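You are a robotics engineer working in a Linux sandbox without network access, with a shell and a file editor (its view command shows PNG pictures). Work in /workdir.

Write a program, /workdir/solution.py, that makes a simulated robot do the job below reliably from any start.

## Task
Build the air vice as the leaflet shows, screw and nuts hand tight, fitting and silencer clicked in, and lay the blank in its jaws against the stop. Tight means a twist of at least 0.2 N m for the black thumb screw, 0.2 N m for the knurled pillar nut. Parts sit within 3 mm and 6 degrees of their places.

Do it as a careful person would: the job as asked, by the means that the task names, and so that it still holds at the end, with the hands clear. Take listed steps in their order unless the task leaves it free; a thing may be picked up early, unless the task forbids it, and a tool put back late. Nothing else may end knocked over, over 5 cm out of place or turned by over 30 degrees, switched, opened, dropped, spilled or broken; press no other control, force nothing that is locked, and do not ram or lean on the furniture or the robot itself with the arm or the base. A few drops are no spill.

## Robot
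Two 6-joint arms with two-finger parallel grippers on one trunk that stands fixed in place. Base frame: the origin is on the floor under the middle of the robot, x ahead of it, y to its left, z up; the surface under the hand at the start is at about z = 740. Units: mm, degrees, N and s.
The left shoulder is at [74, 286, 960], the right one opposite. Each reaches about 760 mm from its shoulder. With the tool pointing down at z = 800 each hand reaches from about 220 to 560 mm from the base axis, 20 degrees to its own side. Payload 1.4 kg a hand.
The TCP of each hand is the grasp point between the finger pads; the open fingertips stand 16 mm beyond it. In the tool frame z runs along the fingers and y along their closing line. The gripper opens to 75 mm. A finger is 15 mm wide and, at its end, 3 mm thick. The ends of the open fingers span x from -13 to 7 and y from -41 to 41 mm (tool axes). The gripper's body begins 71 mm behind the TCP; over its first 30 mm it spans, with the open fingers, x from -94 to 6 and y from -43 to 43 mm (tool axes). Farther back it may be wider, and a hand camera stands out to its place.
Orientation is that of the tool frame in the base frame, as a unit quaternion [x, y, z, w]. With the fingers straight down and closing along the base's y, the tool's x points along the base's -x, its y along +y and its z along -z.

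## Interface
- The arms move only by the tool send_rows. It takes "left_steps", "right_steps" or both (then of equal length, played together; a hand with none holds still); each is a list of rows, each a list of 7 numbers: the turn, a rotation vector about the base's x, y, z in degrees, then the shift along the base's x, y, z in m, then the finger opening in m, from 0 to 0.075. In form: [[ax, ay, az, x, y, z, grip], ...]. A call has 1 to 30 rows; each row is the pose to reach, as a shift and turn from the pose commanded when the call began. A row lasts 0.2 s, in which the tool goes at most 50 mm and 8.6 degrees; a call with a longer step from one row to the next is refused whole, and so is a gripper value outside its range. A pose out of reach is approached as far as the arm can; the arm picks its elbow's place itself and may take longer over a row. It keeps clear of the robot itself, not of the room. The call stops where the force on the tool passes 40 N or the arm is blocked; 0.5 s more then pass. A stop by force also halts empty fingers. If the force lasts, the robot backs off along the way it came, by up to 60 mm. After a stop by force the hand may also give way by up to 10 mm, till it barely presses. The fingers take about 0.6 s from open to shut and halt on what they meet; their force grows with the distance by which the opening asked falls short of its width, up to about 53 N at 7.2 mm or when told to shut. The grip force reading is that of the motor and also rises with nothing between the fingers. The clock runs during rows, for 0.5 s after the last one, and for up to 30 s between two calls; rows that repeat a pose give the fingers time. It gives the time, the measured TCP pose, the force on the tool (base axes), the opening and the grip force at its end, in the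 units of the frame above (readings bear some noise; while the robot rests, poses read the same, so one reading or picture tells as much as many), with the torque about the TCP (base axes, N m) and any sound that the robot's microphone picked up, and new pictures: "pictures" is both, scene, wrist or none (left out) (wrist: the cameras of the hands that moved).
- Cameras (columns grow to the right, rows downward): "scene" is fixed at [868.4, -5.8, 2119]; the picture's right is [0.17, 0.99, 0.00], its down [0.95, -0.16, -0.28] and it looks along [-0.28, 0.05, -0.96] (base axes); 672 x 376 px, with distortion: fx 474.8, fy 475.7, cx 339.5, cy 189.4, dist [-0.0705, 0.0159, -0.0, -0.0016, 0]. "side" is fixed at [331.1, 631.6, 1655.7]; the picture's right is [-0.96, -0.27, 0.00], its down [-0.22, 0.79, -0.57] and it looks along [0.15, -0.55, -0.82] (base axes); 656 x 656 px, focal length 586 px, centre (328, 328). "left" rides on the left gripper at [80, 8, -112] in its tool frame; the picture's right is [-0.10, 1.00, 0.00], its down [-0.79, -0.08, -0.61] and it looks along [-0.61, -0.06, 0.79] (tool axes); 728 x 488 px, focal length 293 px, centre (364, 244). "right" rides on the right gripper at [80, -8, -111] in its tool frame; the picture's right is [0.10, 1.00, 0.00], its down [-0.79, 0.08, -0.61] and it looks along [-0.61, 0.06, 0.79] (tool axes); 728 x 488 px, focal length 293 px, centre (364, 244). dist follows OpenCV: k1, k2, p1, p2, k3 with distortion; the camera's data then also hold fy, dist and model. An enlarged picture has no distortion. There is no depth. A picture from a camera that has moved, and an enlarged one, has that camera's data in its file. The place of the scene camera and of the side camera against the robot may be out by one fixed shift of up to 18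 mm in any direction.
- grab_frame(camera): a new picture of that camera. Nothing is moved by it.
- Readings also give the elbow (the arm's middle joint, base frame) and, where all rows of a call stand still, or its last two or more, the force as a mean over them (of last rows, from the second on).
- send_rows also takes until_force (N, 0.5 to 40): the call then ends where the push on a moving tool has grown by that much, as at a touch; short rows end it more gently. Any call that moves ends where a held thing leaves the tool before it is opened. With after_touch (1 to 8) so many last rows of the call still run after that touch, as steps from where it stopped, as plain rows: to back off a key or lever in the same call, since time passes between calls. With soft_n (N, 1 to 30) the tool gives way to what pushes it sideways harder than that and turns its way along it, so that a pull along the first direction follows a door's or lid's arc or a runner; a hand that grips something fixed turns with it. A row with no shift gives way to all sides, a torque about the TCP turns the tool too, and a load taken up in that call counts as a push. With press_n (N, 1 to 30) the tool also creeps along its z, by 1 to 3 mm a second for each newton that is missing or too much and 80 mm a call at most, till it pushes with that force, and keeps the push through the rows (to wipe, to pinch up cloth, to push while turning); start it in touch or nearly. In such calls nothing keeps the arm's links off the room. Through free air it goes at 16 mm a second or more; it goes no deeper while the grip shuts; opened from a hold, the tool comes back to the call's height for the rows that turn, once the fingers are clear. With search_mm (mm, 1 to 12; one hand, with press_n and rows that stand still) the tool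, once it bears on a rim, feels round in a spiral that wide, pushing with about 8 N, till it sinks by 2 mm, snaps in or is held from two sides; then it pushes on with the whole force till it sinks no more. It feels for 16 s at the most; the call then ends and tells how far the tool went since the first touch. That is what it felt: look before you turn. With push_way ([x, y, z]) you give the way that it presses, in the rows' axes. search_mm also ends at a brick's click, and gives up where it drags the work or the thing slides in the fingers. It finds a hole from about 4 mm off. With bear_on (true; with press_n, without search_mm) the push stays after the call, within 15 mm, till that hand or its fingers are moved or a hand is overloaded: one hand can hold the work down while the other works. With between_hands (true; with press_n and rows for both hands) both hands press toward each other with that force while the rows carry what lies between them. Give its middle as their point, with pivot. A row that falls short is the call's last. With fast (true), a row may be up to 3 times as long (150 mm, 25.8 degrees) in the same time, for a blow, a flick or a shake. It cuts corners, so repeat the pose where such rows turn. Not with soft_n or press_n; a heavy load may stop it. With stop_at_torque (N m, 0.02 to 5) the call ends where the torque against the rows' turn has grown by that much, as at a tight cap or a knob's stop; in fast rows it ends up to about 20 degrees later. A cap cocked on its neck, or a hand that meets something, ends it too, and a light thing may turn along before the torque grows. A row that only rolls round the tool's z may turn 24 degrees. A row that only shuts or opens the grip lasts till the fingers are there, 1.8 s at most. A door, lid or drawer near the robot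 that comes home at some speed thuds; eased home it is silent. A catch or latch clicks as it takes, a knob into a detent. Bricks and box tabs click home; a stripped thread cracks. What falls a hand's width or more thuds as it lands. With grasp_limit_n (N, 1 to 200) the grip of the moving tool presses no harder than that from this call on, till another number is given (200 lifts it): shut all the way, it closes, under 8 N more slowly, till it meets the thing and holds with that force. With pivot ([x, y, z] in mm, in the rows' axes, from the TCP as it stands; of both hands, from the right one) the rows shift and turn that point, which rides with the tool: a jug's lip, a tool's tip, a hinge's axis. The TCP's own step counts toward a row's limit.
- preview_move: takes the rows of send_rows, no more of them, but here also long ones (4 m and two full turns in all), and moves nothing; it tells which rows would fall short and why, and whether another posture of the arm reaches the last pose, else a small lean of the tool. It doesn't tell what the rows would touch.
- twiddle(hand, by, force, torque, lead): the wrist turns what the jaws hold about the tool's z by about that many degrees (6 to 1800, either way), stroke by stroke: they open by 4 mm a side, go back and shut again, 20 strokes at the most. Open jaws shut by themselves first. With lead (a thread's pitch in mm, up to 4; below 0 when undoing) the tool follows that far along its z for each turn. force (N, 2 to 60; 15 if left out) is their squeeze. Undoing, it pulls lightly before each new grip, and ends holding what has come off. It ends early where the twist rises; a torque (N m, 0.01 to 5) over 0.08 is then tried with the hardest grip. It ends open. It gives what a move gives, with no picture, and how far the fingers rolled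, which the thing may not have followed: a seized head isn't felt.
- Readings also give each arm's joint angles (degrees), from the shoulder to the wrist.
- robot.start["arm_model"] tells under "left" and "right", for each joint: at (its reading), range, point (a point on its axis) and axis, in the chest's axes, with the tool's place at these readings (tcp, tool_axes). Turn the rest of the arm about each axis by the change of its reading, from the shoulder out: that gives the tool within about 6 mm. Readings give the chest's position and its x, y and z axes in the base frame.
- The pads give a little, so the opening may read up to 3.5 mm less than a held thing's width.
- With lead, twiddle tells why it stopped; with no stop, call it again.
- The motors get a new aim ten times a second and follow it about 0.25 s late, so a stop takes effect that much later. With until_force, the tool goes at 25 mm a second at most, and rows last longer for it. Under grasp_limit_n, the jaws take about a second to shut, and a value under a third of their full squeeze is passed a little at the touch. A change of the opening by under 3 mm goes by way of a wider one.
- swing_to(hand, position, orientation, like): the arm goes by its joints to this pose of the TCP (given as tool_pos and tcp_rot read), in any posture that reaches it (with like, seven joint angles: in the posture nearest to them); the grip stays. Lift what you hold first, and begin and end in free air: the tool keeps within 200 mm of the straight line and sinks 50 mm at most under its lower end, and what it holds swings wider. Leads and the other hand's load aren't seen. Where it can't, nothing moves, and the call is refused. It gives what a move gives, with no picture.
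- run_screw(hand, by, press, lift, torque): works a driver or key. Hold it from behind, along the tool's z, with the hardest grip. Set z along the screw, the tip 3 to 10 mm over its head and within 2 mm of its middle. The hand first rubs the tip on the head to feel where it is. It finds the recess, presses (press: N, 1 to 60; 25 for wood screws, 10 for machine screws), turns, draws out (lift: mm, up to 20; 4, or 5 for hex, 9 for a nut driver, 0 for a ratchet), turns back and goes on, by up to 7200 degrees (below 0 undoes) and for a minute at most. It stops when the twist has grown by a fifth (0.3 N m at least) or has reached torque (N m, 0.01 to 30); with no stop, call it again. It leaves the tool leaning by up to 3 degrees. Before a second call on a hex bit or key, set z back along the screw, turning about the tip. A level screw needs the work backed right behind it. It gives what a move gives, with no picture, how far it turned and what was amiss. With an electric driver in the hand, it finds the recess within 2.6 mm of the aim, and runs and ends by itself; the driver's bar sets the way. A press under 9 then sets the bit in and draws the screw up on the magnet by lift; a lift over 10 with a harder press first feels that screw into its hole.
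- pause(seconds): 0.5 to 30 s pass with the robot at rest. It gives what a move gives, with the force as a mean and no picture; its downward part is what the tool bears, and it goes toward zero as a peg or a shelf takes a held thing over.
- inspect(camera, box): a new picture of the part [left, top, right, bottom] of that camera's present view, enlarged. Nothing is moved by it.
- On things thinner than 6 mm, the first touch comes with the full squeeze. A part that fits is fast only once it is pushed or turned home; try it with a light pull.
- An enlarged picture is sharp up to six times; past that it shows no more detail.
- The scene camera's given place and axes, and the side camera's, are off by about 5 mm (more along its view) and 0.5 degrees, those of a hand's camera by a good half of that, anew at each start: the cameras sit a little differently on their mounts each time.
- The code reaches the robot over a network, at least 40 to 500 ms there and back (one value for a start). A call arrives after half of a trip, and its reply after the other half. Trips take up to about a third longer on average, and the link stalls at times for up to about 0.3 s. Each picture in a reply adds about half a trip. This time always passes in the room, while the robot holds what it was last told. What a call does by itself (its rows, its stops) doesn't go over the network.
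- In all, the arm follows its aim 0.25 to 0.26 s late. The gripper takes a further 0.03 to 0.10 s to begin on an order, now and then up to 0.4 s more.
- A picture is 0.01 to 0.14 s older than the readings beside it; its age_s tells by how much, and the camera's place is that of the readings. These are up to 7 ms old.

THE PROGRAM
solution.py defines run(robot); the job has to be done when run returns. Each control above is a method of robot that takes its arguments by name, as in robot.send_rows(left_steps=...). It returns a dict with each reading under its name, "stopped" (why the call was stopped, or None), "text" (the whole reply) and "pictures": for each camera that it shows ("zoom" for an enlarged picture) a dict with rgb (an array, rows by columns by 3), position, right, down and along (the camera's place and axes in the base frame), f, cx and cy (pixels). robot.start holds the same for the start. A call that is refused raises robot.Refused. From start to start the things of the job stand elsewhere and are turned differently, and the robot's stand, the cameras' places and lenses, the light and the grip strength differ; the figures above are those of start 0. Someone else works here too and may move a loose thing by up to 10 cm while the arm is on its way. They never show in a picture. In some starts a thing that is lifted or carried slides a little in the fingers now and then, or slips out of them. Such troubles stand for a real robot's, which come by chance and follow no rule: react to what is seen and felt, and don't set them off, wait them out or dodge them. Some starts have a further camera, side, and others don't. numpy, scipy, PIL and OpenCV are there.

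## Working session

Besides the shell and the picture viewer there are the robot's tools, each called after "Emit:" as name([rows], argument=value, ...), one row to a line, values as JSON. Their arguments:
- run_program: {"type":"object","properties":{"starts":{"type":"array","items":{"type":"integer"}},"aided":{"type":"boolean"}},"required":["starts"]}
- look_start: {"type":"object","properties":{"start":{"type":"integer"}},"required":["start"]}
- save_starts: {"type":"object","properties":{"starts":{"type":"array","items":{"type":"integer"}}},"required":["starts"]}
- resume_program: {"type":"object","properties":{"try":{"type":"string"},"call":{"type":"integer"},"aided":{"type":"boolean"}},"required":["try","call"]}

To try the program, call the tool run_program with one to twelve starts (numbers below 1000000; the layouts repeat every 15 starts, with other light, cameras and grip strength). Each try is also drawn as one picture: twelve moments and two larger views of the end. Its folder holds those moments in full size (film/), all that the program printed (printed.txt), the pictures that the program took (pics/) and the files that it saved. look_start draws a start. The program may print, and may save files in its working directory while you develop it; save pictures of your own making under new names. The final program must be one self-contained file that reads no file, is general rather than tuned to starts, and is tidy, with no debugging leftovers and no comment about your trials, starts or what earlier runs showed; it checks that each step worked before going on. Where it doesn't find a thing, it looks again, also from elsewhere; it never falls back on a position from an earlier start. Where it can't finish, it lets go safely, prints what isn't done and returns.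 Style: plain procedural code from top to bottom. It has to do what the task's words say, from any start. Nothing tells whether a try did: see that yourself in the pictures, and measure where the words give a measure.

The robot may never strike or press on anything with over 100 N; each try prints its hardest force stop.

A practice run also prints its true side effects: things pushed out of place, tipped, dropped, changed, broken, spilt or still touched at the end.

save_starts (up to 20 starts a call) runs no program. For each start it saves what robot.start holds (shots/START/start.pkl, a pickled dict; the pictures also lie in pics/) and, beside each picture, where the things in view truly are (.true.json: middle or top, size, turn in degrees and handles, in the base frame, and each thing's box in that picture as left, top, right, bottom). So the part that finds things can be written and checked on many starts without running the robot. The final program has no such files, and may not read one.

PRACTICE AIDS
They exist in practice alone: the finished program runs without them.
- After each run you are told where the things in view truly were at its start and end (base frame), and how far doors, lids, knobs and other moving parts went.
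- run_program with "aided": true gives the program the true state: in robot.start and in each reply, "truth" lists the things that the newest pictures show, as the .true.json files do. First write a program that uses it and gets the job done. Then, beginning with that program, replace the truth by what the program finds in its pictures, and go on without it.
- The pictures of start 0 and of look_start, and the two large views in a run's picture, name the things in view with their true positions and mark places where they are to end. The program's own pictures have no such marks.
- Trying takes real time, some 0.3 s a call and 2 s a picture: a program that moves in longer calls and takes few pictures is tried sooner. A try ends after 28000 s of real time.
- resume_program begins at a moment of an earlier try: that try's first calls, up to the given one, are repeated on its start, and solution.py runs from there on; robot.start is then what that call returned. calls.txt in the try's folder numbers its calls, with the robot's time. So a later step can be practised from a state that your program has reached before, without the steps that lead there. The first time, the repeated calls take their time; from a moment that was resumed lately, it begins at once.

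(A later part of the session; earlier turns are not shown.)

Emit:
run_program(starts=[1])

```text
start 1: the program ran to its end; ended at 5 s after 10 calls; force stops 0; side effects: none; picture: runs/002_start1/film.png
truly, at the start (base frame, mm): short dowel pin middle [428.0, -46.0, 755.0], turned -53.0 degrees; short dowel pin middle [607.0, -162.0, 755.0], turned 40.0 degrees; fixed jaw middle [460.0, 253.0, 756.0], turned -166.0 degrees; sliding jaw middle [495.0, 371.0, 756.0], turned -93.0 degrees; keeper strip middle [464.0, 56.0, 745.0], turned -110.0 degrees; stepped soft jaw middle [728.0, 303.0, 760.0], turned 24.0 degrees; keeper strip middle [615.0, 229.0, 745.0], turned 164.0 degrees; stepped soft jaw middle [615.0, 413.0, 760.0], turned 36.0 degrees; air cylinder middle [722.0, -206.0, 761.0], turned 112.0 degrees; rod guard middle [528.0, -499.0, 758.0], turned 127.0 degrees; orange tipped stop pin middle [462.0, -246.0, 777.0], turned -88.0 degrees; trial blank middle [680.0, -385.0, 750.0], turned 62.0 degrees; black thumb screw middle [585.0, -330.0, 773.0], turned -5.0 degrees; knurled pillar nut middle [490.0, -63.0, 758.0], turned -64.0 degrees; knurled pillar nut middle [481.0, -163.0, 774.0], turned -47.0 degrees; knurled pillar nut middle [554.0, -189.0, 758.0], turned -50.0 degrees
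truly, at the end (base frame, mm): short dowel pin middle [428.0, -46.0, 755.0], turned -53.0 degrees; short dowel pin middle [607.0, -162.0, 755.0], turned 40.0 degrees; fixed jaw middle [460.0, 253.0, 756.0], turned -166.0 degrees; sliding jaw middle [495.0, 371.0, 756.0], turned -93.0 degrees; keeper strip middle [464.0, 56.0, 745.0], turned -110.0 degrees; stepped soft jaw middle [728.0, 303.0, 760.0], turned 24.0 degrees; keeper strip middle [615.0, 229.0, 745.0], turned 164.0 degrees; stepped soft jaw middle [615.0, 413.0, 760.0], turned 36.0 degrees; air cylinder middle [722.0, -206.0, 761.0], turned 112.0 degrees; rod guard middle [528.0, -499.0, 758.0], turned 127.0 degrees; orange tipped stop pin middle [462.0, -246.0, 777.0], turned -88.0 degrees; trial blank middle [680.0, -385.0, 750.0], turned 62.0 degrees; black thumb screw middle [585.0, -330.0, 773.0], turned -5.0 degrees; knurled pillar nut middle [490.0, -63.0, 758.0], turned -64.0 degrees; knurled pillar nut middle [481.0, -163.0, 774.0], turned -47.0 degrees; knurled pillar nut middle [554.0, -189.0, 758.0], turned -50.0 degrees
, -0.8659,  0.    ]), 'down': array([-0.8273,  0.478 , -0.295 ]), 'along': array([ 0.2554, -0.1476, -0.9555]), 'f': 873.0, 'cx': 557.7, 'cy': 366.7, 'age_s': 0.131, 'rgb': (378, 672, 3)}
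{'position': array([ 307.6,  180.3, 1827.3]), 'right': array([-0.5003, -0.8659,  0.    ]), 'down': array([-0.8273,  0.478 , -0.295 ]), 'along': array([ 0.2554, -0.1476, -0.9555]), 'f': 2212.3, 'cx': 1187.3, 'cy': 929.0, 'age_s': 0.13, 'rgb': (378, 672, 3)}
{'position': array([ 307.6,  180.3, 1827.3]), 'right': array([-0.5003, -0.8659,  0.    ]), 'down': array([-0.8273,  0.478 , -0.295 ]), 'along': array([ 0.2554, -0.1476, -0.9555]), 'f': 2261.1, 'cx': 1202.1, 'cy': 644.8, 'age_s': 0.119, 'rgb': (378, 672, 3)}
{'position': array([ 307.6,  180.3, 1827.3]), 'right': array([-0.5003, -0.8659,  0.    ]), 'down': array([-0.8273,  0.478 , -0.295 ]), 'along': array([ 0.2554, -0.1476, -0.9555]), 'f': 2291.4, 'cx': 1211.1, 'cy': 349.3, 'age_s': 0.109, 'rgb': (378, 672, 3)}
{'position': array([ 307.6,  180.3, 1827.3]), 'right': array([-0.5003, -0.8659,  0.    ]), 'down': array([-0.8273,  0.478 , -0.295 ]), 'along': array([ 0.2554, -0.1476, -0.9555]), 'f': 2246.2, 'cx': 826.2, 'cy': 935.4, 'age_s': 0.131, 'rgb': (378, 672, 3)}
{'position': array([ 307.6,  180.3, 1827.3]), 'right': array([-0.5003, -0.8659,  0.    ]), 'down': array([-0.8273,  0.478 , -0.295 ]), 'along': array([ 0.2554, -0.1476, -0.9555]), 'f': 2286.3, 'cx': 832.6, 'cy': 646.5, 'age_s': 0.13, 'rgb': (378, 672, 3)}
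{'position': array([ 307.6,  180.3, 1827.3]), 'right': array([-0.5003, -0.8659,  0.    ]), 'down': array([-0.8273,  0.478 , -0.295 ]), 'along': array([ 0.2554, -0.1476, -0.9555]), 'f': 2312.1, 'cx': 836.5, 'cy': 349.4, 'age_s': 0.119, 'rgb': (378, 672, 3)}
{'position': array([ 307.6,  180.3, 1827.3]), 'right': array([-0.5003, -0.8659,  0.    ]), 'down': array([-0.8273,  0.478 , -0.295 ]), 'along': array([ 0.2554, -0.1476, -0.9555]), 'f': 2261.1, 'cx': 605.9, 'cy': 938.7, 'age_s': 0.109, 'rgb': (378, 672, 3)}
{'position': array([ 307.6,  180.3, 1827.3]), 'right': array([-0.5003, -0.8659,  0.    ]), 'down': array([-0.8273,  0.478 , -0.295 ]), 'along': array([ 0.2554, -0.1476, -0.9555]), 'f': 2299.1, 'cx': 609.2, 'cy': 648.0, 'age_s': 0.108, 'rgb': (378, 672, 3)}
{'position': array([ 307.6,  180.3, 1827.3]), 'right': array([-0.5003, -0.8659,  0.    ]), 'down': array([-0.8273,  0.478 , -0.295 ]), 'along': array([ 0.2554, -0.1476, -0.9555]), 'f': 2319.9, 'cx': 610.8, 'cy': 349.3, 'age_s': 0.13, 'rgb': (378, 672, 3)}
```

View /workdir/v/sides.png

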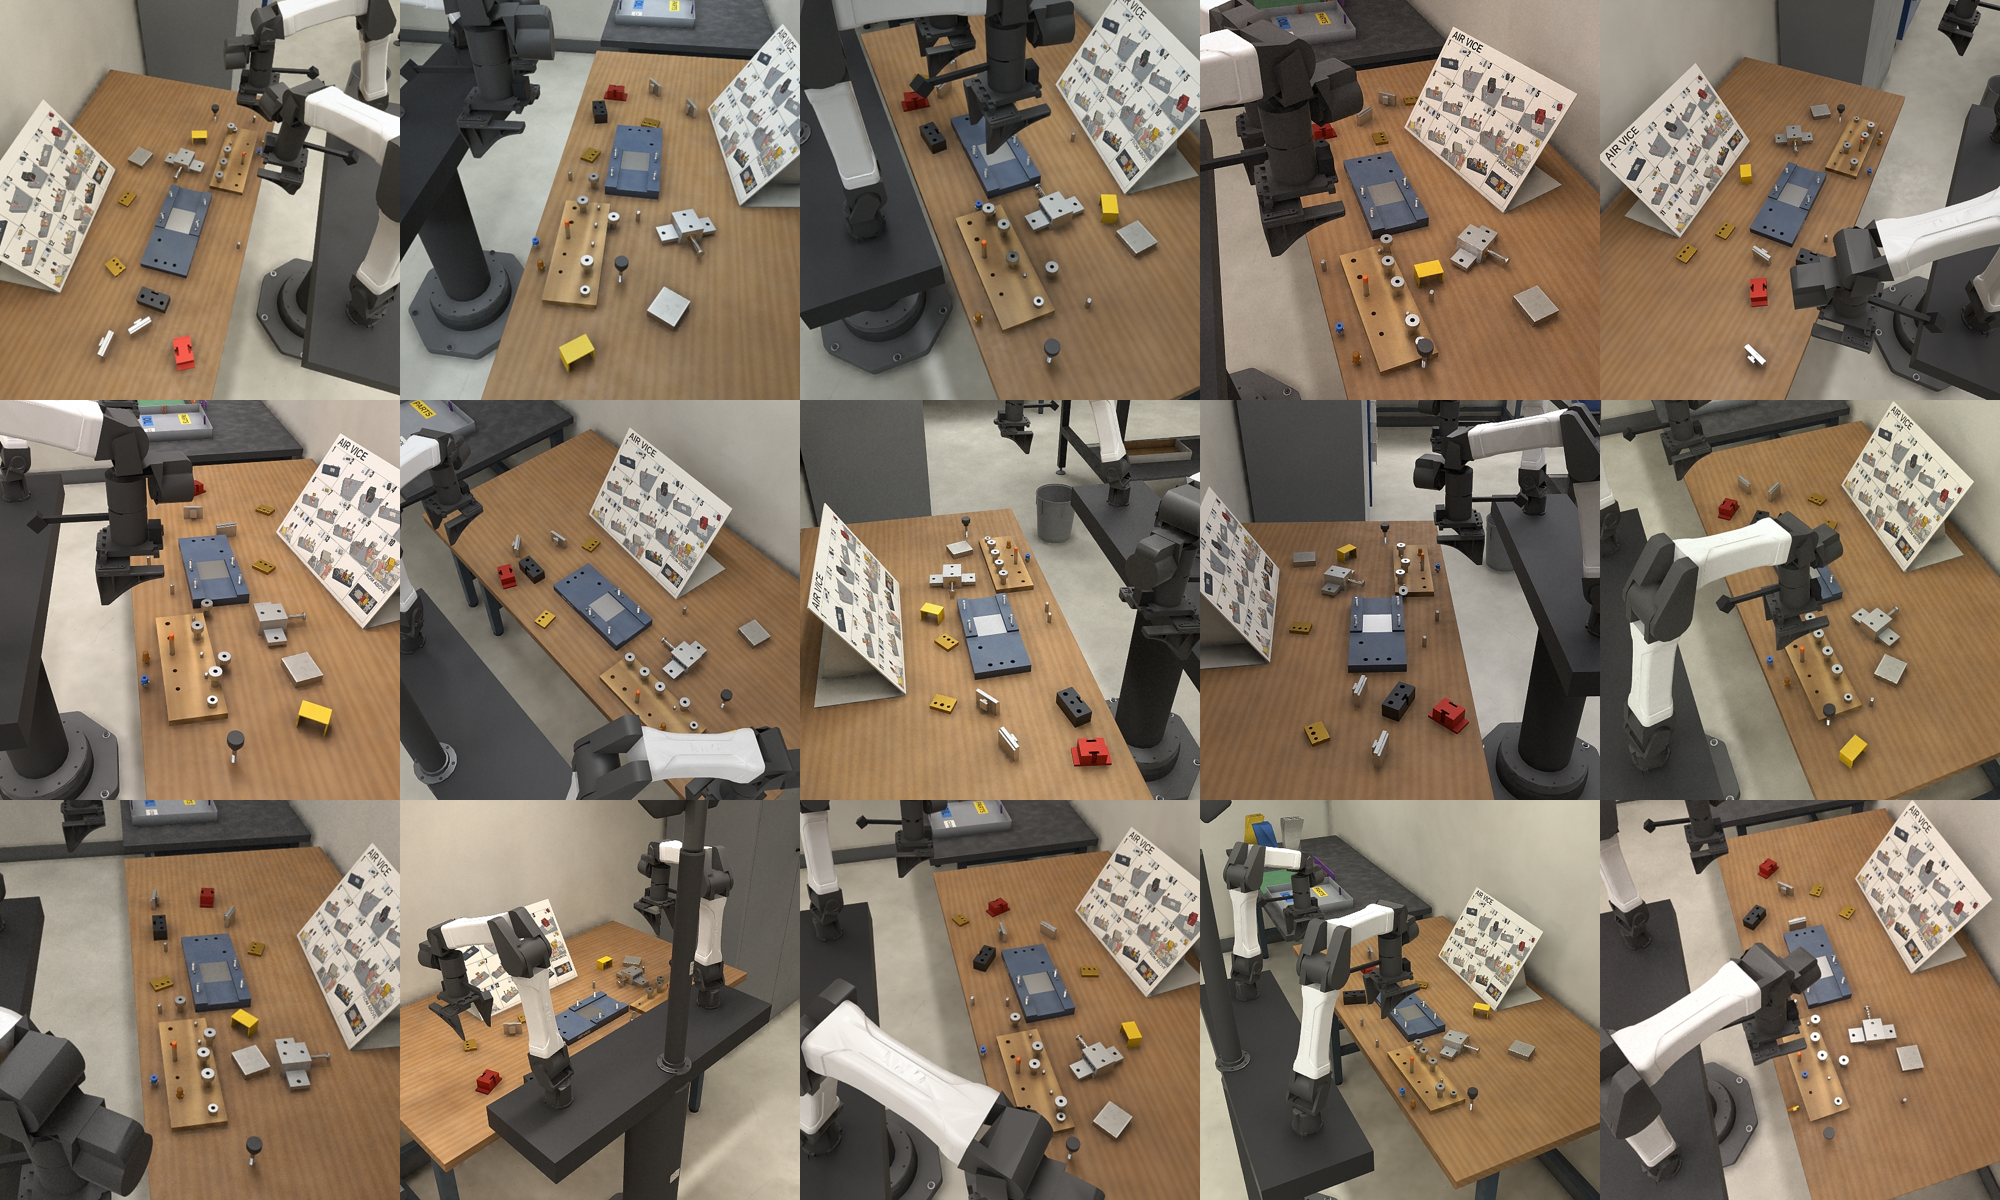

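```bash
cd /workdir; ls runs/002_start1 runs/002_start1/*/; cat runs/002_start1/calls.txt; head -c 600 runs/002_start1/printed.txt; cat > mont.py <<'E'
import sys
from PIL import Image
def mont(out,files,cols,scale=1.0):
    ims=[Image.open(f).convert('RGB') if isinstance(f,str) else (f if isinstance(f,Image.Image) else Image.fromarray(f)) for f in files]
    ims=[i.resize((int(i.width*scale),int(i.height*scale)),Image.LANCZOS) for i in ims]
    w=max(i.width for i in ims);h=max(i.height for i in ims)
    W=Image.new('RGB',(w*cols,h*((len(ims)+cols-1)//cols)))
    for k,i in enumerate(ims): W.paste(i,(w*(k%cols),h*(k//cols)))
    W.save(out)
if __name__=='__main__':
    mont(sys.argv[1],sys.argv[4:],int(sys.argv[2]),float(sys.argv[3]))
E
python3 mont.py v/a.png 3 1 $(ls runs/002_start1/pics/*zoom*.png | tail -9)
```

```text
runs/002_start1:
calls.txt
film
film.png
pics
printed.txt
solution.py

runs/002_start1/film/:
00_0s.png
01_0s.png
02_0s.png
03_0s.png
04_0s.png
05_0s.png
06_5s.png
07_5s.png
08_5s.png
09_5s.png
10_5s.png
11_5s.png

runs/002_start1/pics/:
000_left.json
000_left.png
000_right.json
000_right.png
000_scene.json
000_scene.png
000_side.json
000_side.png
001_zoom.json
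001_zoom.png
002_zoom.json
002_zoom.png
003_zoom.json
003_zoom.png
004_zoom.json
004_zoom.png
005_zoom.json
005_zoom.png
006_zoom.json
006_zoom.png
007_zoom.json
007_zoom.png
008_zoom.json
008_zoom.png
009_zoom.json
009_zoom.png
010_zoom.json
010_zoom.png
1 0.2 s inspect
2 0.7 s inspect
3 1.2 s inspect
4 1.7 s inspect
5 2.2 s inspect
6 2.7 s inspect
7 3.2 s inspect
8 3.7 s inspect
9 4.2 s inspect
10 4.7 s inspect
1.89 times; it has an f, cx and cy of its own
{'position': array([ 307.6,  180.3, 1827.3]), 'right': array([-0.5003, -0.8659,  0.    ]), 'down': array([-0.8273,  0.478 , -0.295 ]), 'along': array([ 0.2554, -0.1476, -0.9555]), 'f': 873.0, 'cx': 557.7, 'cy': 366.7, 'age_s': 0.131, 'rgb': (378, 672, 3)}
{'position': array([ 307.6,  180.3, 1827.3]), 'right': array([-0.5003, -0.8659,  0.    ]), 'down': array([-0.8273,  0.478 , -0.295 ]), 'along': array([ 0.2554, -0.1476, -0.9555]), 'f': 2212.3, 'cx': 1187.3, 'cy': 929.0, 'age_s': 0.13, 'rgb': (378, 672, 3)}
{'position': array([ 307.6,  180.3, 1827.
```

View /workdir/v/a.png

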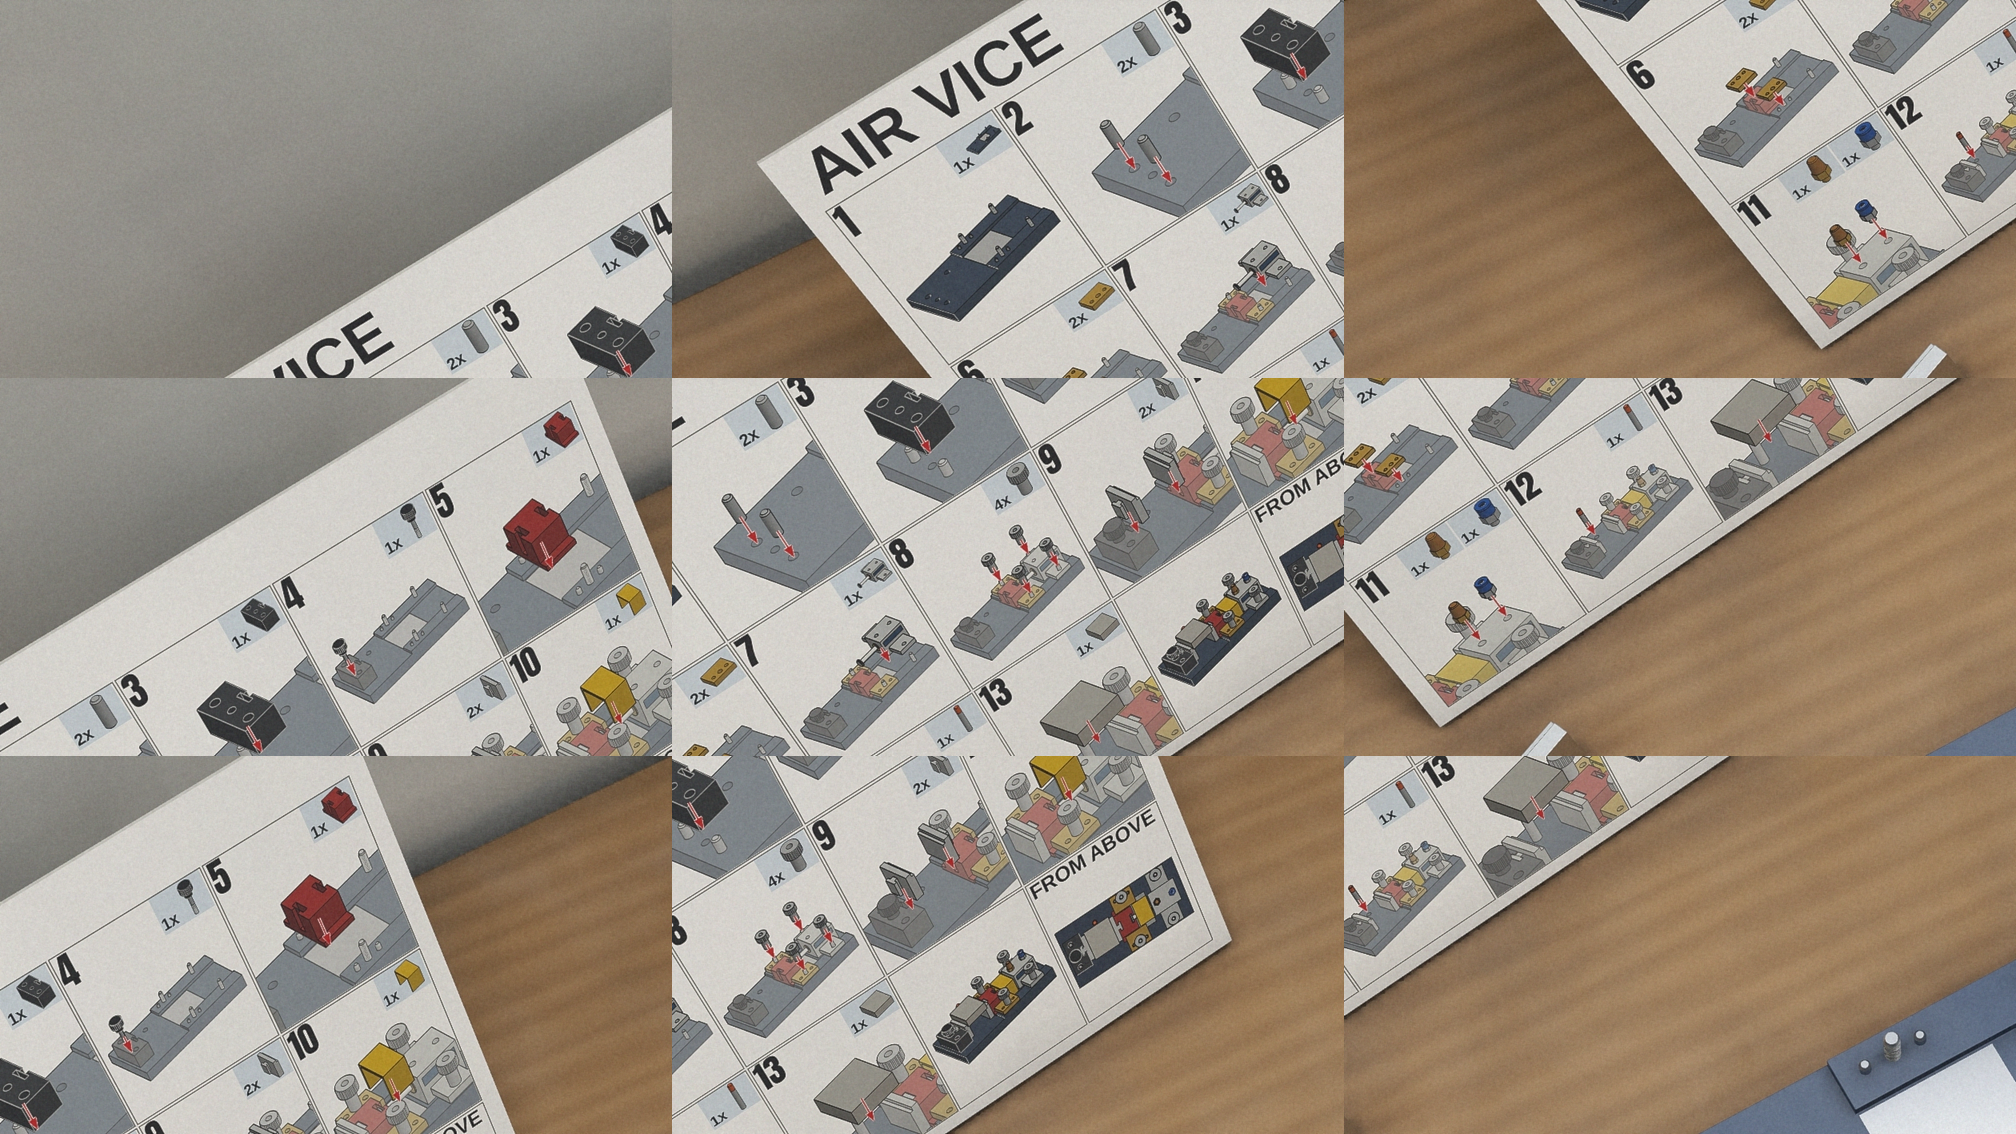

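```bash
cd /workdir; cat > solution.py <<'E'
import numpy as np, time, os, sys
from scipy.spatial.transform import Rotation as Rot
def run(robot):
    print(os.getcwd(), sys.version, os.cpu_count(), os.path.exists('/workdir/mont.py'))
    t=robot.start['truth']; print(type(t), str(t)[:700])
    R0=np.diag([-1.,1,-1])
    R=Rot.from_euler('y',-50,degrees=True).as_matrix()@R0
    t0=time.time()
    r=robot.swing_to(hand='left',position=[720,60,1060],orientation=list(Rot.from_matrix(R).as_quat()))
    print(time.time()-t0); print(r['text']); print([k for k in r])
    t0=time.time()
    r=robot.grab_frame(camera='left'); print(time.time()-t0); print(r['text']); print([k for k in r])
    t0=time.time()
    r=robot.send_rows(left_steps=[[0,0,0,0,0,0,0.075]]*30); print(time.time()-t0); print(r['text'])
    t0=time.time()
    r=robot.preview_move(left_steps=[[0,0,0,0.3,0,0,0.075]]); print(time.time()-t0); print(r['text']);print([k for k in r])
    t0=time.time()
    r=robot.inspect(camera='left',box=[182,0,546,244]); print(time.time()-t0); print(r['text'])
    t0=time.time(); a=np.random.rand(1000,1000); 
    for i in range(5): a@a
    s=0
    for i in range(3000000): s+=i
    print('cpu',time.time()-t0)
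E
```

```text
(no output)
```

Emit:
run_program(starts=[1], aided=true)

```text
start 1: the program crashed; ended at 0 s after 1 calls; force stops 0; side effects: none; picture: runs/003_start1/film.png
truly, at the start (base frame, mm): short dowel pin middle [428.0, -46.0, 755.0], turned -53.0 degrees; short dowel pin middle [607.0, -162.0, 755.0], turned 40.0 degrees; fixed jaw middle [460.0, 253.0, 756.0], turned -166.0 degrees; sliding jaw middle [495.0, 371.0, 756.0], turned -93.0 degrees; keeper strip middle [464.0, 56.0, 745.0], turned -110.0 degrees; stepped soft jaw middle [728.0, 303.0, 760.0], turned 24.0 degrees; keeper strip middle [615.0, 229.0, 745.0], turned 164.0 degrees; stepped soft jaw middle [615.0, 413.0, 760.0], turned 36.0 degrees; air cylinder middle [722.0, -206.0, 761.0], turned 112.0 degrees; rod guard middle [528.0, -499.0, 758.0], turned 127.0 degrees; orange tipped stop pin middle [462.0, -246.0, 777.0], turned -88.0 degrees; trial blank middle [680.0, -385.0, 750.0], turned 62.0 degrees; black thumb screw middle [585.0, -330.0, 773.0], turned -5.0 degrees; knurled pillar nut middle [490.0, -63.0, 758.0], turned -64.0 degrees; knurled pillar nut middle [481.0, -163.0, 774.0], turned -47.0 degrees; knurled pillar nut middle [554.0, -189.0, 758.0], turned -50.0 degrees
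truly, at the end (base frame, mm): short dowel pin middle [428.0, -46.0, 755.0], turned -53.0 degrees; short dowel pin middle [607.0, -162.0, 755.0], turned 40.0 degrees; fixed jaw middle [460.0, 253.0, 756.0], turned -166.0 degrees; sliding jaw middle [495.0, 371.0, 756.0], turned -93.0 degrees; keeper strip middle [464.0, 56.0, 745.0], turned -110.0 degrees; stepped soft jaw middle [728.0, 303.0, 760.0], turned 24.0 degrees; keeper strip middle [615.0, 229.0, 745.0], turned 164.0 degrees; stepped soft jaw middle [615.0, 413.0, 760.0], turned 36.0 degrees; air cylinder middle [722.0, -206.0, 761.0], turned 112.0 degrees; rod guard middle [528.0, -499.0, 758.0], turned 127.0 degrees; orange tipped stop pin middle [462.0, -246.0, 777.0], turned -88.0 degrees; trial blank middle [680.0, -385.0, 750.0], turned 62.0 degrees; black thumb screw middle [585.0, -330.0, 773.0], turned -5.0 degrees; knurled pillar nut middle [490.0, -63.0, 758.0], turned -64.0 degrees; knurled pillar nut middle [481.0, -163.0, 774.0], turned -47.0 degrees; knurled pillar nut middle [554.0, -189.0, 758.0], turned -50.0 degrees
/workdir/runs/003_start1 3.13.15 (main, Aug  5 2026, 12:25:43) [GCC 15.3.0] 2 True
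<class 'list'> [{'name': 'short dowel pin', 'centre': [428.0, -46.0, 755.0], 'size': [10.0, 10.0, 30.0], 'yaw': -53.0, 'tilt': 0, 'foot_top_z': [740.0, 770.0]}, {'name': 'short dowel pin', 'centre': [607.0, -162.0, 755.0], 'size': [10.0, 10.0, 30.0], 'yaw': 40.0, 'tilt': 0, 'foot_top_z': [740.0, 770.0]}, {'name': 'fixed jaw', 'centre': [460.0, 253.0, 756.0], 'size': [38.0, 76.0, 32.0], 'yaw': -166.0, 'tilt': 0, 'foot_top_z': [740.0, 772.0]}, {'name': 'sliding jaw', 'centre': [495.0, 371.0, 756.0], 'size': [40.0, 72.0, 32.0], 'yaw': -93.0, 'tilt': 0, 'foot_top_z': [740.0, 772.0]}, {'name': 'keeper strip', 'centre': [464.0, 56.0, 745.0], 'size': [48.0, 36.0, 10.0], 'yaw': -110.0, 'tilt': 0, 'foot_top_z': [74
Traceback (most recent call last):
  File "solution.py", line 9, in run
    r=robot.swing_to(hand='left',position=[720,60,1060],orientation=list(Rot.from_matrix(R).as_quat()))
Refused: it found no way there; nothing moved
```

```bash
cd /workdir; ls runs; cat runs/003*/printed.txt; ls runs/003*/pics
```

```text
002_start1
003_start1
/workdir/runs/003_start1 3.13.15 (main, Aug  5 2026, 12:25:43) [GCC 15.3.0] 2 True
<class 'list'> [{'name': 'short dowel pin', 'centre': [428.0, -46.0, 755.0], 'size': [10.0, 10.0, 30.0], 'yaw': -53.0, 'tilt': 0, 'foot_top_z': [740.0, 770.0]}, {'name': 'short dowel pin', 'centre': [607.0, -162.0, 755.0], 'size': [10.0, 10.0, 30.0], 'yaw': 40.0, 'tilt': 0, 'foot_top_z': [740.0, 770.0]}, {'name': 'fixed jaw', 'centre': [460.0, 253.0, 756.0], 'size': [38.0, 76.0, 32.0], 'yaw': -166.0, 'tilt': 0, 'foot_top_z': [740.0, 772.0]}, {'name': 'sliding jaw', 'centre': [495.0, 371.0, 756.0], 'size': [40.0, 72.0, 32.0], 'yaw': -93.0, 'tilt': 0, 'foot_top_z': [740.0, 772.0]}, {'name': 'keeper strip', 'centre': [464.0, 56.0, 745.0], 'size': [48.0, 36.0,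 10.0], 'yaw': -110.0, 'tilt': 0, 'foot_top_z': [74
Traceback (most recent call last):
  File "solution.py", line 9, in run
    r=robot.swing_to(hand='left',position=[720,60,1060],orientation=list(Rot.from_matrix(R).as_quat()))
Refused: it found no way there; nothing moved
000_left.json
000_left.png
000_right.json
000_right.png
000_scene.json
000_scene.png
000_side.json
000_side.png
```

```bash
cd /workdir; mkdir -p dev; cat > dev/kin.py <<'E'
import numpy as np, cv2
from scipy.spatial.transform import Rotation as Rot
JOINTS=[0,1,3,4,5,6]
def rot(v):
    return cv2.Rodrigues(np.asarray(v,float))[0]
def rotvec(R):
    return Rot.from_matrix(R).as_rotvec()
def pose(R=None,p=(0,0,0)):
    T=np.eye(4)
    if R is not None: T[:3,:3]=R
    T[:3,3]=p
    return T
def inv(T):
    return pose(T[:3,:3].T,-T[:3,:3].T@T[:3,3])
def rz(d): return rot([0,0,np.radians(d)])
def ry(d): return rot([0,np.radians(d),0])
def rx(d): return rot([np.radians(d),0,0])
DOWN=np.diag([-1.,1,-1])
def arm_model(start,hand):
    m=start['arm_model'][hand]
    C=np.array(start['chest axes']).T; c=np.array(start['chest position'])
    ax=np.array(m['axis'])[JOINTS]@C.T
    ax/=np.linalg.norm(ax,axis=1)[:,None]
    u,_,vt=np.linalg.svd(C@np.array(m['tool_axes']).T)
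    return dict(at=np.array(m['at'])[JOINTS],range=np.array(m['range'])[JOINTS],axis=ax,point=np.array(m['point'])[JOINTS]@C.T+c,tool=pose(u@vt,C@m['tcp']+c))
def fk(m,q):
    T=np.eye(4); A=[];P=[]
    for a,p,d in zip(m['axis'],m['point'],np.radians(q-m['at'])):
        A.append(T[:3,:3]@a);P.append(T[:3,:3]@p+T[:3,3])
        R=rot(a*d); T=T@pose(R,p-R@p)
    T=T@m['tool']; A=np.array(A)
    return T,np.vstack([np.cross(A,T[:3,3]-np.array(P)).T,A.T])
def ik(m,T,q=None):
    if q is None:
        q=m['at'].copy()
        w=T[:3,3]-166*T[:3,2]-m['point'][0]
        az=np.degrees(np.arctan2(w[1],w[0])); s=m['axis'][0][2]
        yaw=np.degrees(np.arctan2(-T[0,1],T[1,1]))
        q=np.array([s*az,35,90,55,90,s*((az-yaw+180)%360-180)])
    q=np.array(q,float)
    for i in range(30):
        F,J=fk(m,q)
        e=np.r_[T[:3,3]-F[:3,3],rotvec(T[:3,:3]@F[:3,:3].T)]
        if np.abs(e[:3]).max()<0.01 and np.abs(e[3:]).max()<1e-4: return q
        W=np.r_[1,1,1,200,200,200]
        Jw=J*W[:,None]
        d=np.degrees(np.linalg.solve(Jw.T@Jw+25*np.eye(6),Jw.T@(e*W)))
        q+=d*min(1,25/np.abs(d).max())
    return None
def margin(m,q):
    if q is None: return -99
    return min((q-m['range'][:,0]).min(),(m['range'][:,1]-q).min())
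E
cd dev; python3 -c "
import pickle
from kin import *
np.set_printoptions(precision=1,suppress=True,linewidth=200)
for st in (0,1,4,12):
  s=pickle.load(open(f'../shots/{st}/start.pkl','rb'))
  for h in ('left','right'):
    m=arm_model(s,h); print(st,h,s[h+'_tool_pos'],s[h+'_tcp_rot'],s[h+'_joint angles'],fk(m,np.array(s[h+'_joint angles'])[JOINTS])[0][:3,3],s['chest position'])
    p=s['pictures'][h]; T=m['tool']; print('   cam',inv(T)@np.r_[p['position'],1],(T[:3,:3].T@p['along']).round(3).tolist(),p['f'])
m=arm_model(s,'left')
print(ik(m,pose(ry(-50)@DOWN,[720,60,1060])))
for z in (750,800,850,900,1000):
  for r in (120,150,200,300,400,450,500,520,540):
    print(z,r,ik(m,pose(DOWN,[60+r,300,z])))
import glob,json
for i in range(15):
    d={}
    for f in glob.glob(f'../shots/{i}/pics/*.true.json'):
        for t in json.load(open(f))['things']: d[(t['name'],tuple(t['centre']))]=t
    L=sorted([(round(np.hypot(k[1][0]-60,abs(k[1][1])-300)),k[0][-9:]) for k in d])
    print(i,len(d),L[:2],L[-5:],{t['foot_top_z'][0] for t in d.values()},{t['tilt'] for t in d.values()})
"
```

```text
0 left [263.7, 62.6, 962.4] [0.005, 1.0, -0.005, -0.001] [43.6, 15.4, 0.0, 91.1, 73.2, 89.5, 43.0] [263.6  62.6 962.2] [-0.1, -0.0, 959.9]
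   cam [  80.7    8.1 -109.8    1. ] [-0.61, -0.058, 0.791] 293.1
0 right [350.2, -177.5, 960.8] [-0.004, 1.0, 0.006, -0.002] [19.8, 18.6, 0.0, 87.3, 74.1, 89.2, 19.3] [ 350.3 -177.5  960.6] [-0.1, -0.0, 959.9]
   cam [  80.    -7.6 -112.     1. ] [-0.609, 0.061, 0.791] 293.1
1 left [269.9, 47.4, 960.9] [0.005, 1.0, 0.003, 0.004] [45.2, 19.0, 0.0, 86.7, 74.2, 90.5, 44.5] [269.6  47.2 960.4] [-0.0, -0.0, 959.9]
   cam [  79.7    7.2 -109.6    1. ] [-0.61, -0.06, 0.79] 293.1
1 right [331.2, -261.5, 1018.8] [-0.003, 1.0, 0.006, -0.001] [6.6, 10.5, 0.0, 84.2, 85.2, 89.3, 6.3] [ 331.3 -261.7 1018.9] [-0.0, -0.0, 959.9]
   cam [  80.1   -8.  -111.9    1. ] [-0.61, 0.059, 0.79] 293.1
4 left [270.2, 449.1, 958.1] [-0.004, 1.0, 0.0, -0.01] [-30.2, 6.1, 0.0, 103.4, 71.5, 90.5, -29.7] [270.1 449.2 958. ] [-0.1, -0.0, 960.1]
   cam [  80.4    7.8 -109.9    1. ] [-0.609, -0.059, 0.791] 293.1
4 right [253.2, -472.7, 1018.3] [0.003, 1.0, -0.004, 0.002] [-36.0, 4.9, 0.0, 90.7, 84.0, 90.2, -35.7] [ 253.4 -472.9 1018.5] [-0.1, -0.0, 960.1]
   cam [  80.2   -7.4 -111.7    1. ] [-0.609, 0.06, 0.791] 293.1
12 left [275.6, 442.6, 956.7] [-0.004, 1.0, 0.0, -0.011] [-28.6, 6.5, 0.0, 103.2, 71.3, 90.6, -28.0] [275.5 443.1 956.7] [-0.1, 0.0, 959.9]
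   cam [  80.     8.5 -109.8    1. ] [-0.61, -0.059, 0.79] 293.1
12 right [300.9, -546.3, 962.6] [0.006, 1.0, -0.008, 0.002] [-40.7, 22.7, 0.0, 81.2, 75.4, 90.6, -39.9] [ 300.6 -546.5  962.4] [-0.1, 0.0, 959.9]
   cam [  79.5   -7.9 -111.9    1. ] [-0.61, 0.06, 0.79] 293.1
None
750 120 [  0.    9.  160.7  10.3  90.    0. ]
750 150 [  0.   13.6 153.8  12.6  90.    0. ]
750 200 [  0.   20.9 141.9  17.2  90.    0. ]
750 300 [  0.   35.3 115.6  29.1  90.    0. ]
750 400 [ 0.  52.2 82.9 44.9 90.   0. ]
750 450 [ 0.  63.8 59.9 56.3 90.   0. ]
750 500 None
750 520 None
750 540 None
800 120 [  0.   -6.7 156.6  30.2  90.    0. ]
800 150 [  0.    0.2 150.2  29.6  90.    0. ]
800 200 [  0.   10.2 138.9  30.9  90.    0. ]
800 300 [  0.   27.9 113.2  38.9  90.    0. ]
800 400 [ 0.  46.8 80.3 52.8 90.   0. ]
800 450 [ 0.  59.5 56.5 64.  90.   0. ]
800 500 None
800 520 None
800 540 None
850 120 [  0.  -16.9 149.6  47.3  90.    0. ]
850 150 [  0.   -9.2 144.   45.2  90.    0. ]
850 200 [  0.    2.2 133.5  44.3  90.    0. ]
850 300 [  0.   22.1 108.6  49.3  90.    0. ]
850 400 [ 0.  42.9 75.3 61.8 90.   0. ]
850 450 [ 0.  57.3 49.3 73.4 90.   0. ]
850 500 None
850 520 None
850 540 None
900 120 [  0.  -22.3 140.7  61.6  90.    0. ]
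900 150 [  0.  -14.7 135.7  59.   90.    0. ]
900 200 [  0.   -3.1 126.1  57.   90.    0. ]
900 300 [  0.   18.1 101.9  60.   90.    0. ]
900 400 [ 0.  40.8 67.4 71.8 90.   0. ]
900 450 [ 0.  58.7 35.3 86.1 90.   0. ]
900 500 None
900 520 None
900 540 None
1000 120 [  0.  -23.5 118.5  85.   90.    0. ]
1000 150 [  0.  -16.9 114.3  82.6  90.    0. ]
1000 200 [  0.   -6.  105.7  80.3  90.    0. ]
1000 300 [ 0.  16.1 81.6 82.3 90.   0. ]
1000 400 [ 0.  46.7 33.8 99.5 90.   0. ]
1000 450 None
1000 500 None
1000 520 None
1000 540 None
0 16 [(329, 'dowel pin'), (352, 'dowel pin')] [(579, ' soft jaw'), (580, ' cylinder'), (605, 'per strip'), (692, 'per strip'), (714, 'ial blank')] {744.0, 740.0, 756.0} {0}
1 16 [(403, 'fixed jaw'), (406, ' stop pin')] [(564, 'dowel pin'), (566, ' soft jaw'), (626, 'ial blank'), (668, ' soft jaw'), (669, ' cylinder')] {744.0, 740.0, 756.0} {0}
2 16 [(214, ' stop pin'), (239, 'illar nut')] [(423, 'dowel pin'), (486, 'per strip'), (492, 'rod guard'), (530, 'ial blank'), (548, 'dowel pin')] {744.0, 740.0, 756.0} {0}
3 16 [(354, 'fixed jaw'), (393, ' stop pin')] [(546, ' soft jaw'), (649, ' cylinder'), (652, 'ial blank'), (657, ' soft jaw'), (728, 'per strip')] {744.0, 740.0, 756.0} {0}
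4 16 [(353, 'dowel pin'), (394, 'fixed jaw')] [(591, 'ial blank'), (635, ' cylinder'), (656, 'per strip'), (718, 'per strip'), (734, 'rod guard')] {744.0, 740.0, 756.0} {0}
5 16 [(350, 'fixed jaw'), (353, ' stop pin')] [(583, 'rod guard'), (589, 'ial blank'), (602, ' cylinder'), (662, 'per strip'), (693, 'per strip')] {744.0, 740.0, 756.0} {0}
6 16 [(339, 'per strip'), (349, 'iding jaw')] [(539, ' soft jaw'), (559, ' cylinder'), (603, 'per strip'), (695, 'dowel pin'), (731, 'ial blank')] {744.0, 740.0, 756.0} {0}
7 16 [(360, 'fixed jaw'), (366, ' stop pin')] [(532, ' soft jaw'), (567, ' cylinder'), (618, 'per strip'), (619, 'per strip'), (677, 'rod guard')] {744.0, 740.0, 756.0} {0}
8 16 [(360, 'iding jaw'), (379, 'dowel pin')] [(569, 'rod guard'), (603, ' cylinder'), (615, 'per strip'), (687, 'per strip'), (694, 'ial blank')] {744.0, 740.0, 756.0} {0, 48}
9 16 [(361, 'umb screw'), (390, 'rod guard')] [(548, ' soft jaw'), (551, 'ial blank'), (620, 'per strip'), (628, ' cylinder'), (648, 'per strip')] {744.0, 740.0, 756.0} {0}
10 16 [(412, 'per strip'), (416, 'dowel pin')] [(611, 'iding jaw'), (616, ' soft jaw'), (633, 'rod guard'), (654, 'per strip'), (682, ' cylinder')] {744.0, 740.0, 756.0} {0}
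11 16 [(209, ' stop pin'), (212, 'fixed jaw')] [(468, ' soft jaw'), (473, 'per strip'), (515, 'ial blank'), (537, 'per strip'), (541, 'rod guard')] {744.0, 740.0, 756.0} {0, 180}
12 16 [(394, 'per strip'), (414, ' stop pin')] [(562, 'ial blank'), (591, ' cylinder'), (628, ' soft jaw'), (710, 'rod guard'), (714, 'per strip')] {744.0, 740.0, 756.0} {0}
13 16 [(346, 'dowel pin'), (348, 'fixed jaw')] [(586, ' soft jaw'), (599, 'per strip'), (622, 'per strip'), (702, 'ial blank'), (738, 'rod guard')] {744.0, 740.0, 756.0} {0}
14 16 [(348, 'fixed jaw'), (353, 'umb screw')] [(560, 'dowel pin'), (590, 'per strip'), (596, ' cylinder'), (628, 'ial blank'), (639, 'per strip')] {744.0, 740.0, 756.0} {0}
```

```bash
cd /workdir
cat > solution.py <<'E'
import numpy as np, time, os, sys
sys.path.insert(0,'/workdir/dev')
from kin import *
def run(robot):
    R=ry(-50)@DOWN
    t0=time.time()
    r=robot.swing_to(hand='left',position=[640,130,1020],orientation=list(Rot.from_matrix(R).as_quat()))
    print(time.time()-t0); print(r['text']); print([k for k in r])
    t0=time.time()
    r=robot.grab_frame(camera='left'); print(time.time()-t0); print(r['text']); print([k for k in r])
    t0=time.time()
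    r=robot.send_rows(left_steps=[[0,0,0,0,0,0,0.075]]*30); print('rows',time.time()-t0); print(r['text'])
    t0=time.time()
    r=robot.preview_move(left_steps=[[0,0,0,0.3,0,0,0.075]]); print(time.time()-t0); print(r['text']);print([k for k in r])
    t0=time.time()
    r=robot.inspect(camera='left',box=[182,0,546,244]); print(time.time()-t0); print(r['text'])
    t0=time.time(); a=np.random.rand(1000,1000); 
    for i in range(5): a@a
    s=0
    for i in range(3000000): s+=i
    print('cpu',time.time()-t0)
E
```

```text
(no output)
```

Emit:
run_program(starts=[1], aided=true)

```text
start 1: the program ran to its end; ended at 10 s after 5 calls; force stops 0; side effects: none; picture: runs/004_start1/film.png
truly, at the start (base frame, mm): short dowel pin middle [428.0, -46.0, 755.0], turned -53.0 degrees; short dowel pin middle [607.0, -162.0, 755.0], turned 40.0 degrees; fixed jaw middle [460.0, 253.0, 756.0], turned -166.0 degrees; sliding jaw middle [495.0, 371.0, 756.0], turned -93.0 degrees; keeper strip middle [464.0, 56.0, 745.0], turned -110.0 degrees; stepped soft jaw middle [728.0, 303.0, 760.0], turned 24.0 degrees; keeper strip middle [615.0, 229.0, 745.0], turned 164.0 degrees; stepped soft jaw middle [615.0, 413.0, 760.0], turned 36.0 degrees; air cylinder middle [722.0, -206.0, 761.0], turned 112.0 degrees; rod guard middle [528.0, -499.0, 758.0], turned 127.0 degrees; orange tipped stop pin middle [462.0, -246.0, 777.0], turned -88.0 degrees; trial blank middle [680.0, -385.0, 750.0], turned 62.0 degrees; black thumb screw middle [585.0, -330.0, 773.0], turned -5.0 degrees; knurled pillar nut middle [490.0, -63.0, 758.0], turned -64.0 degrees; knurled pillar nut middle [481.0, -163.0, 774.0], turned -47.0 degrees; knurled pillar nut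 middle [554.0, -189.0, 758.0], turned -50.0 degrees
truly, at the end (base frame, mm): short dowel pin middle [428.0, -46.0, 755.0], turned -53.0 degrees; short dowel pin middle [607.0, -162.0, 755.0], turned 40.0 degrees; fixed jaw middle [460.0, 253.0, 756.0], turned -166.0 degrees; sliding jaw middle [495.0, 371.0, 756.0], turned -93.0 degrees; keeper strip middle [464.0, 56.0, 745.0], turned -110.0 degrees; stepped soft jaw middle [728.0, 303.0, 760.0], turned 24.0 degrees; keeper strip middle [615.0, 229.0, 745.0], turned 164.0 degrees; stepped soft jaw middle [615.0, 413.0, 760.0], turned 36.0 degrees; air cylinder middle [722.0, -206.0, 761.0], turned 112.0 degrees; rod guard middle [528.0, -499.0, 758.0], turned 127.0 degrees; orange tipped stop pin middle [462.0, -246.0, 777.0], turned -88.0 degrees; trial blank middle [680.0, -385.0, 750.0], turned 62.0 degrees; black thumb screw middle [585.0, -330.0, 773.0], turned -5.0 degrees; knurled pillar nut middle [490.0, -63.0, 758.0], turned -64.0 degrees; knurled pillar nut middle [481.0, -163.0, 774.0], turned -47.0 degrees; knurled pillar nut middle [554.0, -189.0, 758.0], turned -50.0 degrees
0.6614439487457275
time_s: 1.5
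left_tool_pos: [633.5, 138.4, 1024.2]
left_tcp_rot: [-0.02, 0.91, -0.007, 0.413]
left_force: [-12.3, 6.0, -3.8]
left_moment: [-0.1, 0.13, -0.01]
left_opening: 75.0
left_finger_force: 0.1
left_joint angles: [18.6, 45.1, 0.0, 42.4, 45.2, 104.2, 15.0]
left_elbow: [256.3, 233.9, 1146.0]
right_tool_pos: [331.3, -261.5, 1018.8]
right_tcp_rot: [-0.003, 1.0, 0.006, -0.001]
right_force: [-0.4, -0.3, 0.1]
right_moment: [-0.01, 0.01, -0.02]
right_opening: 75.0
right_finger_force: 0.0
right_joint angles: [6.6, 10.6, 0.0, 84.2, 85.2, 89.3, 6.3]
right_elbow: [128.0, -292.0, 1220.1]
chest position: [-0.0, -0.0, 959.9]
chest axes: [[1.0, 0.0001, 0.0], [-0.0001, 1.0, 0.0], [0.0, 0.0, 1.0]]
['stopped', 'text', 'time_s', 'left_tool_pos', 'left_tcp_rot', 'left_force', 'left_moment', 'left_opening', 'left_finger_force', 'left_joint angles', 'left_elbow', 'right_tool_pos', 'right_tcp_rot', 'right_force', 'right_moment', 'right_opening', 'right_finger_force', 'right_joint angles', 'right_elbow', 'chest position', 'chest axes', 'truth', 'pictures']
0.711430549621582
taken
['stopped', 'text', 'taken', 'truth', 'pictures']
rows 2.0093417167663574
time_s: 8.8
left_tool_pos: [634.5, 131.4, 1024.7]
left_tcp_rot: [-0.005, 0.908, -0.005, 0.418]
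left_force: [-11.4, 4.2, -3.4]
left_mean force: [-11.34, 4.54, -4.14]
left_moment: [-0.09, 0.12, 0.0]
left_opening: 75.0
left_finger_force: 0.1
left_joint angles: [19.4, 45.5, 0.0, 42.0, 44.7, 104.3, 13.6]
left_elbow: [255.9, 231.1, 1145.1]
right_tool_pos: [331.2, -261.6, 1018.8]
right_tcp_rot: [-0.003, 1.0, 0.006, -0.001]
right_force: [0.9, -0.3, -0.1]
right_mean force: [-0.2, -0.09, -0.12]
right_moment: [0.01, 0.0, -0.01]
right_opening: 75.0
right_finger_force: 0.0
right_joint angles: [6.6, 10.6, 0.0, 84.2, 85.2, 89.3, 6.3]
right_elbow: [128.0, -292.0, 1220.1]
left joints allow a turn about the tool's z of: [130.0, -100.0]
chest position: [-0.0, -0.0, 959.9]
chest axes: [[1.0, 0.0, 0.0], [0.0, 1.0, 0.0], [0.0, 0.0, 1.0]]
0.4405374526977539
left hand would fall short: row 1 (row 1: the arm is stretched; short by 282.0 mm and 0.0 degrees; no clear posture reaches the last pose from here)
['stopped', 'text', 'left hand would fall short', 'truth', 'pictures']
0.5822749137878418
2.00 times; it has an f, cx and cy of its own
cpu 0.4747891426086426
```

```bash
cd /workdir; ls runs/004*/pics; head -22 runs/004*/printed.txt;  python3 mont.py v/a.png 2 1 $(ls runs/004_start1/pics/*.png | tail -2)
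```

```text
000_left.json
000_left.png
000_right.json
000_right.png
000_scene.json
000_scene.png
000_side.json
000_side.png
002_left.json
002_left.png
006_zoom.json
006_zoom.png
0.6614439487457275
time_s: 1.5
left_tool_pos: [633.5, 138.4, 1024.2]
left_tcp_rot: [-0.02, 0.91, -0.007, 0.413]
left_force: [-12.3, 6.0, -3.8]
left_moment: [-0.1, 0.13, -0.01]
left_opening: 75.0
left_finger_force: 0.1
left_joint angles: [18.6, 45.1, 0.0, 42.4, 45.2, 104.2, 15.0]
left_elbow: [256.3, 233.9, 1146.0]
right_tool_pos: [331.3, -261.5, 1018.8]
right_tcp_rot: [-0.003, 1.0, 0.006, -0.001]
right_force: [-0.4, -0.3, 0.1]
right_moment: [-0.01, 0.01, -0.02]
right_opening: 75.0
right_finger_force: 0.0
right_joint angles: [6.6, 10.6, 0.0, 84.2, 85.2, 89.3, 6.3]
right_elbow: [128.0, -292.0, 1220.1]
chest position: [-0.0, -0.0, 959.9]
chest axes: [[1.0, 0.0001, 0.0], [-0.0001, 1.0, 0.0], [0.0, 0.0, 1.0]]
['stopped', 'text', 'time_s', 'left_tool_pos', 'left_tcp_rot', 'left_force', 'left_moment', 'left_opening', 'left_finger_force', 'left_joint angles', 'left_elbow', 'right_tool_pos', 'right_tcp_rot', 'right_force', 'right_moment', 'right_opening', 'right_finger_force', 'right_joint angles', 'right_elbow', 'chest position', 'chest axes', 'truth', 'pictures']
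0.711430549621582
```

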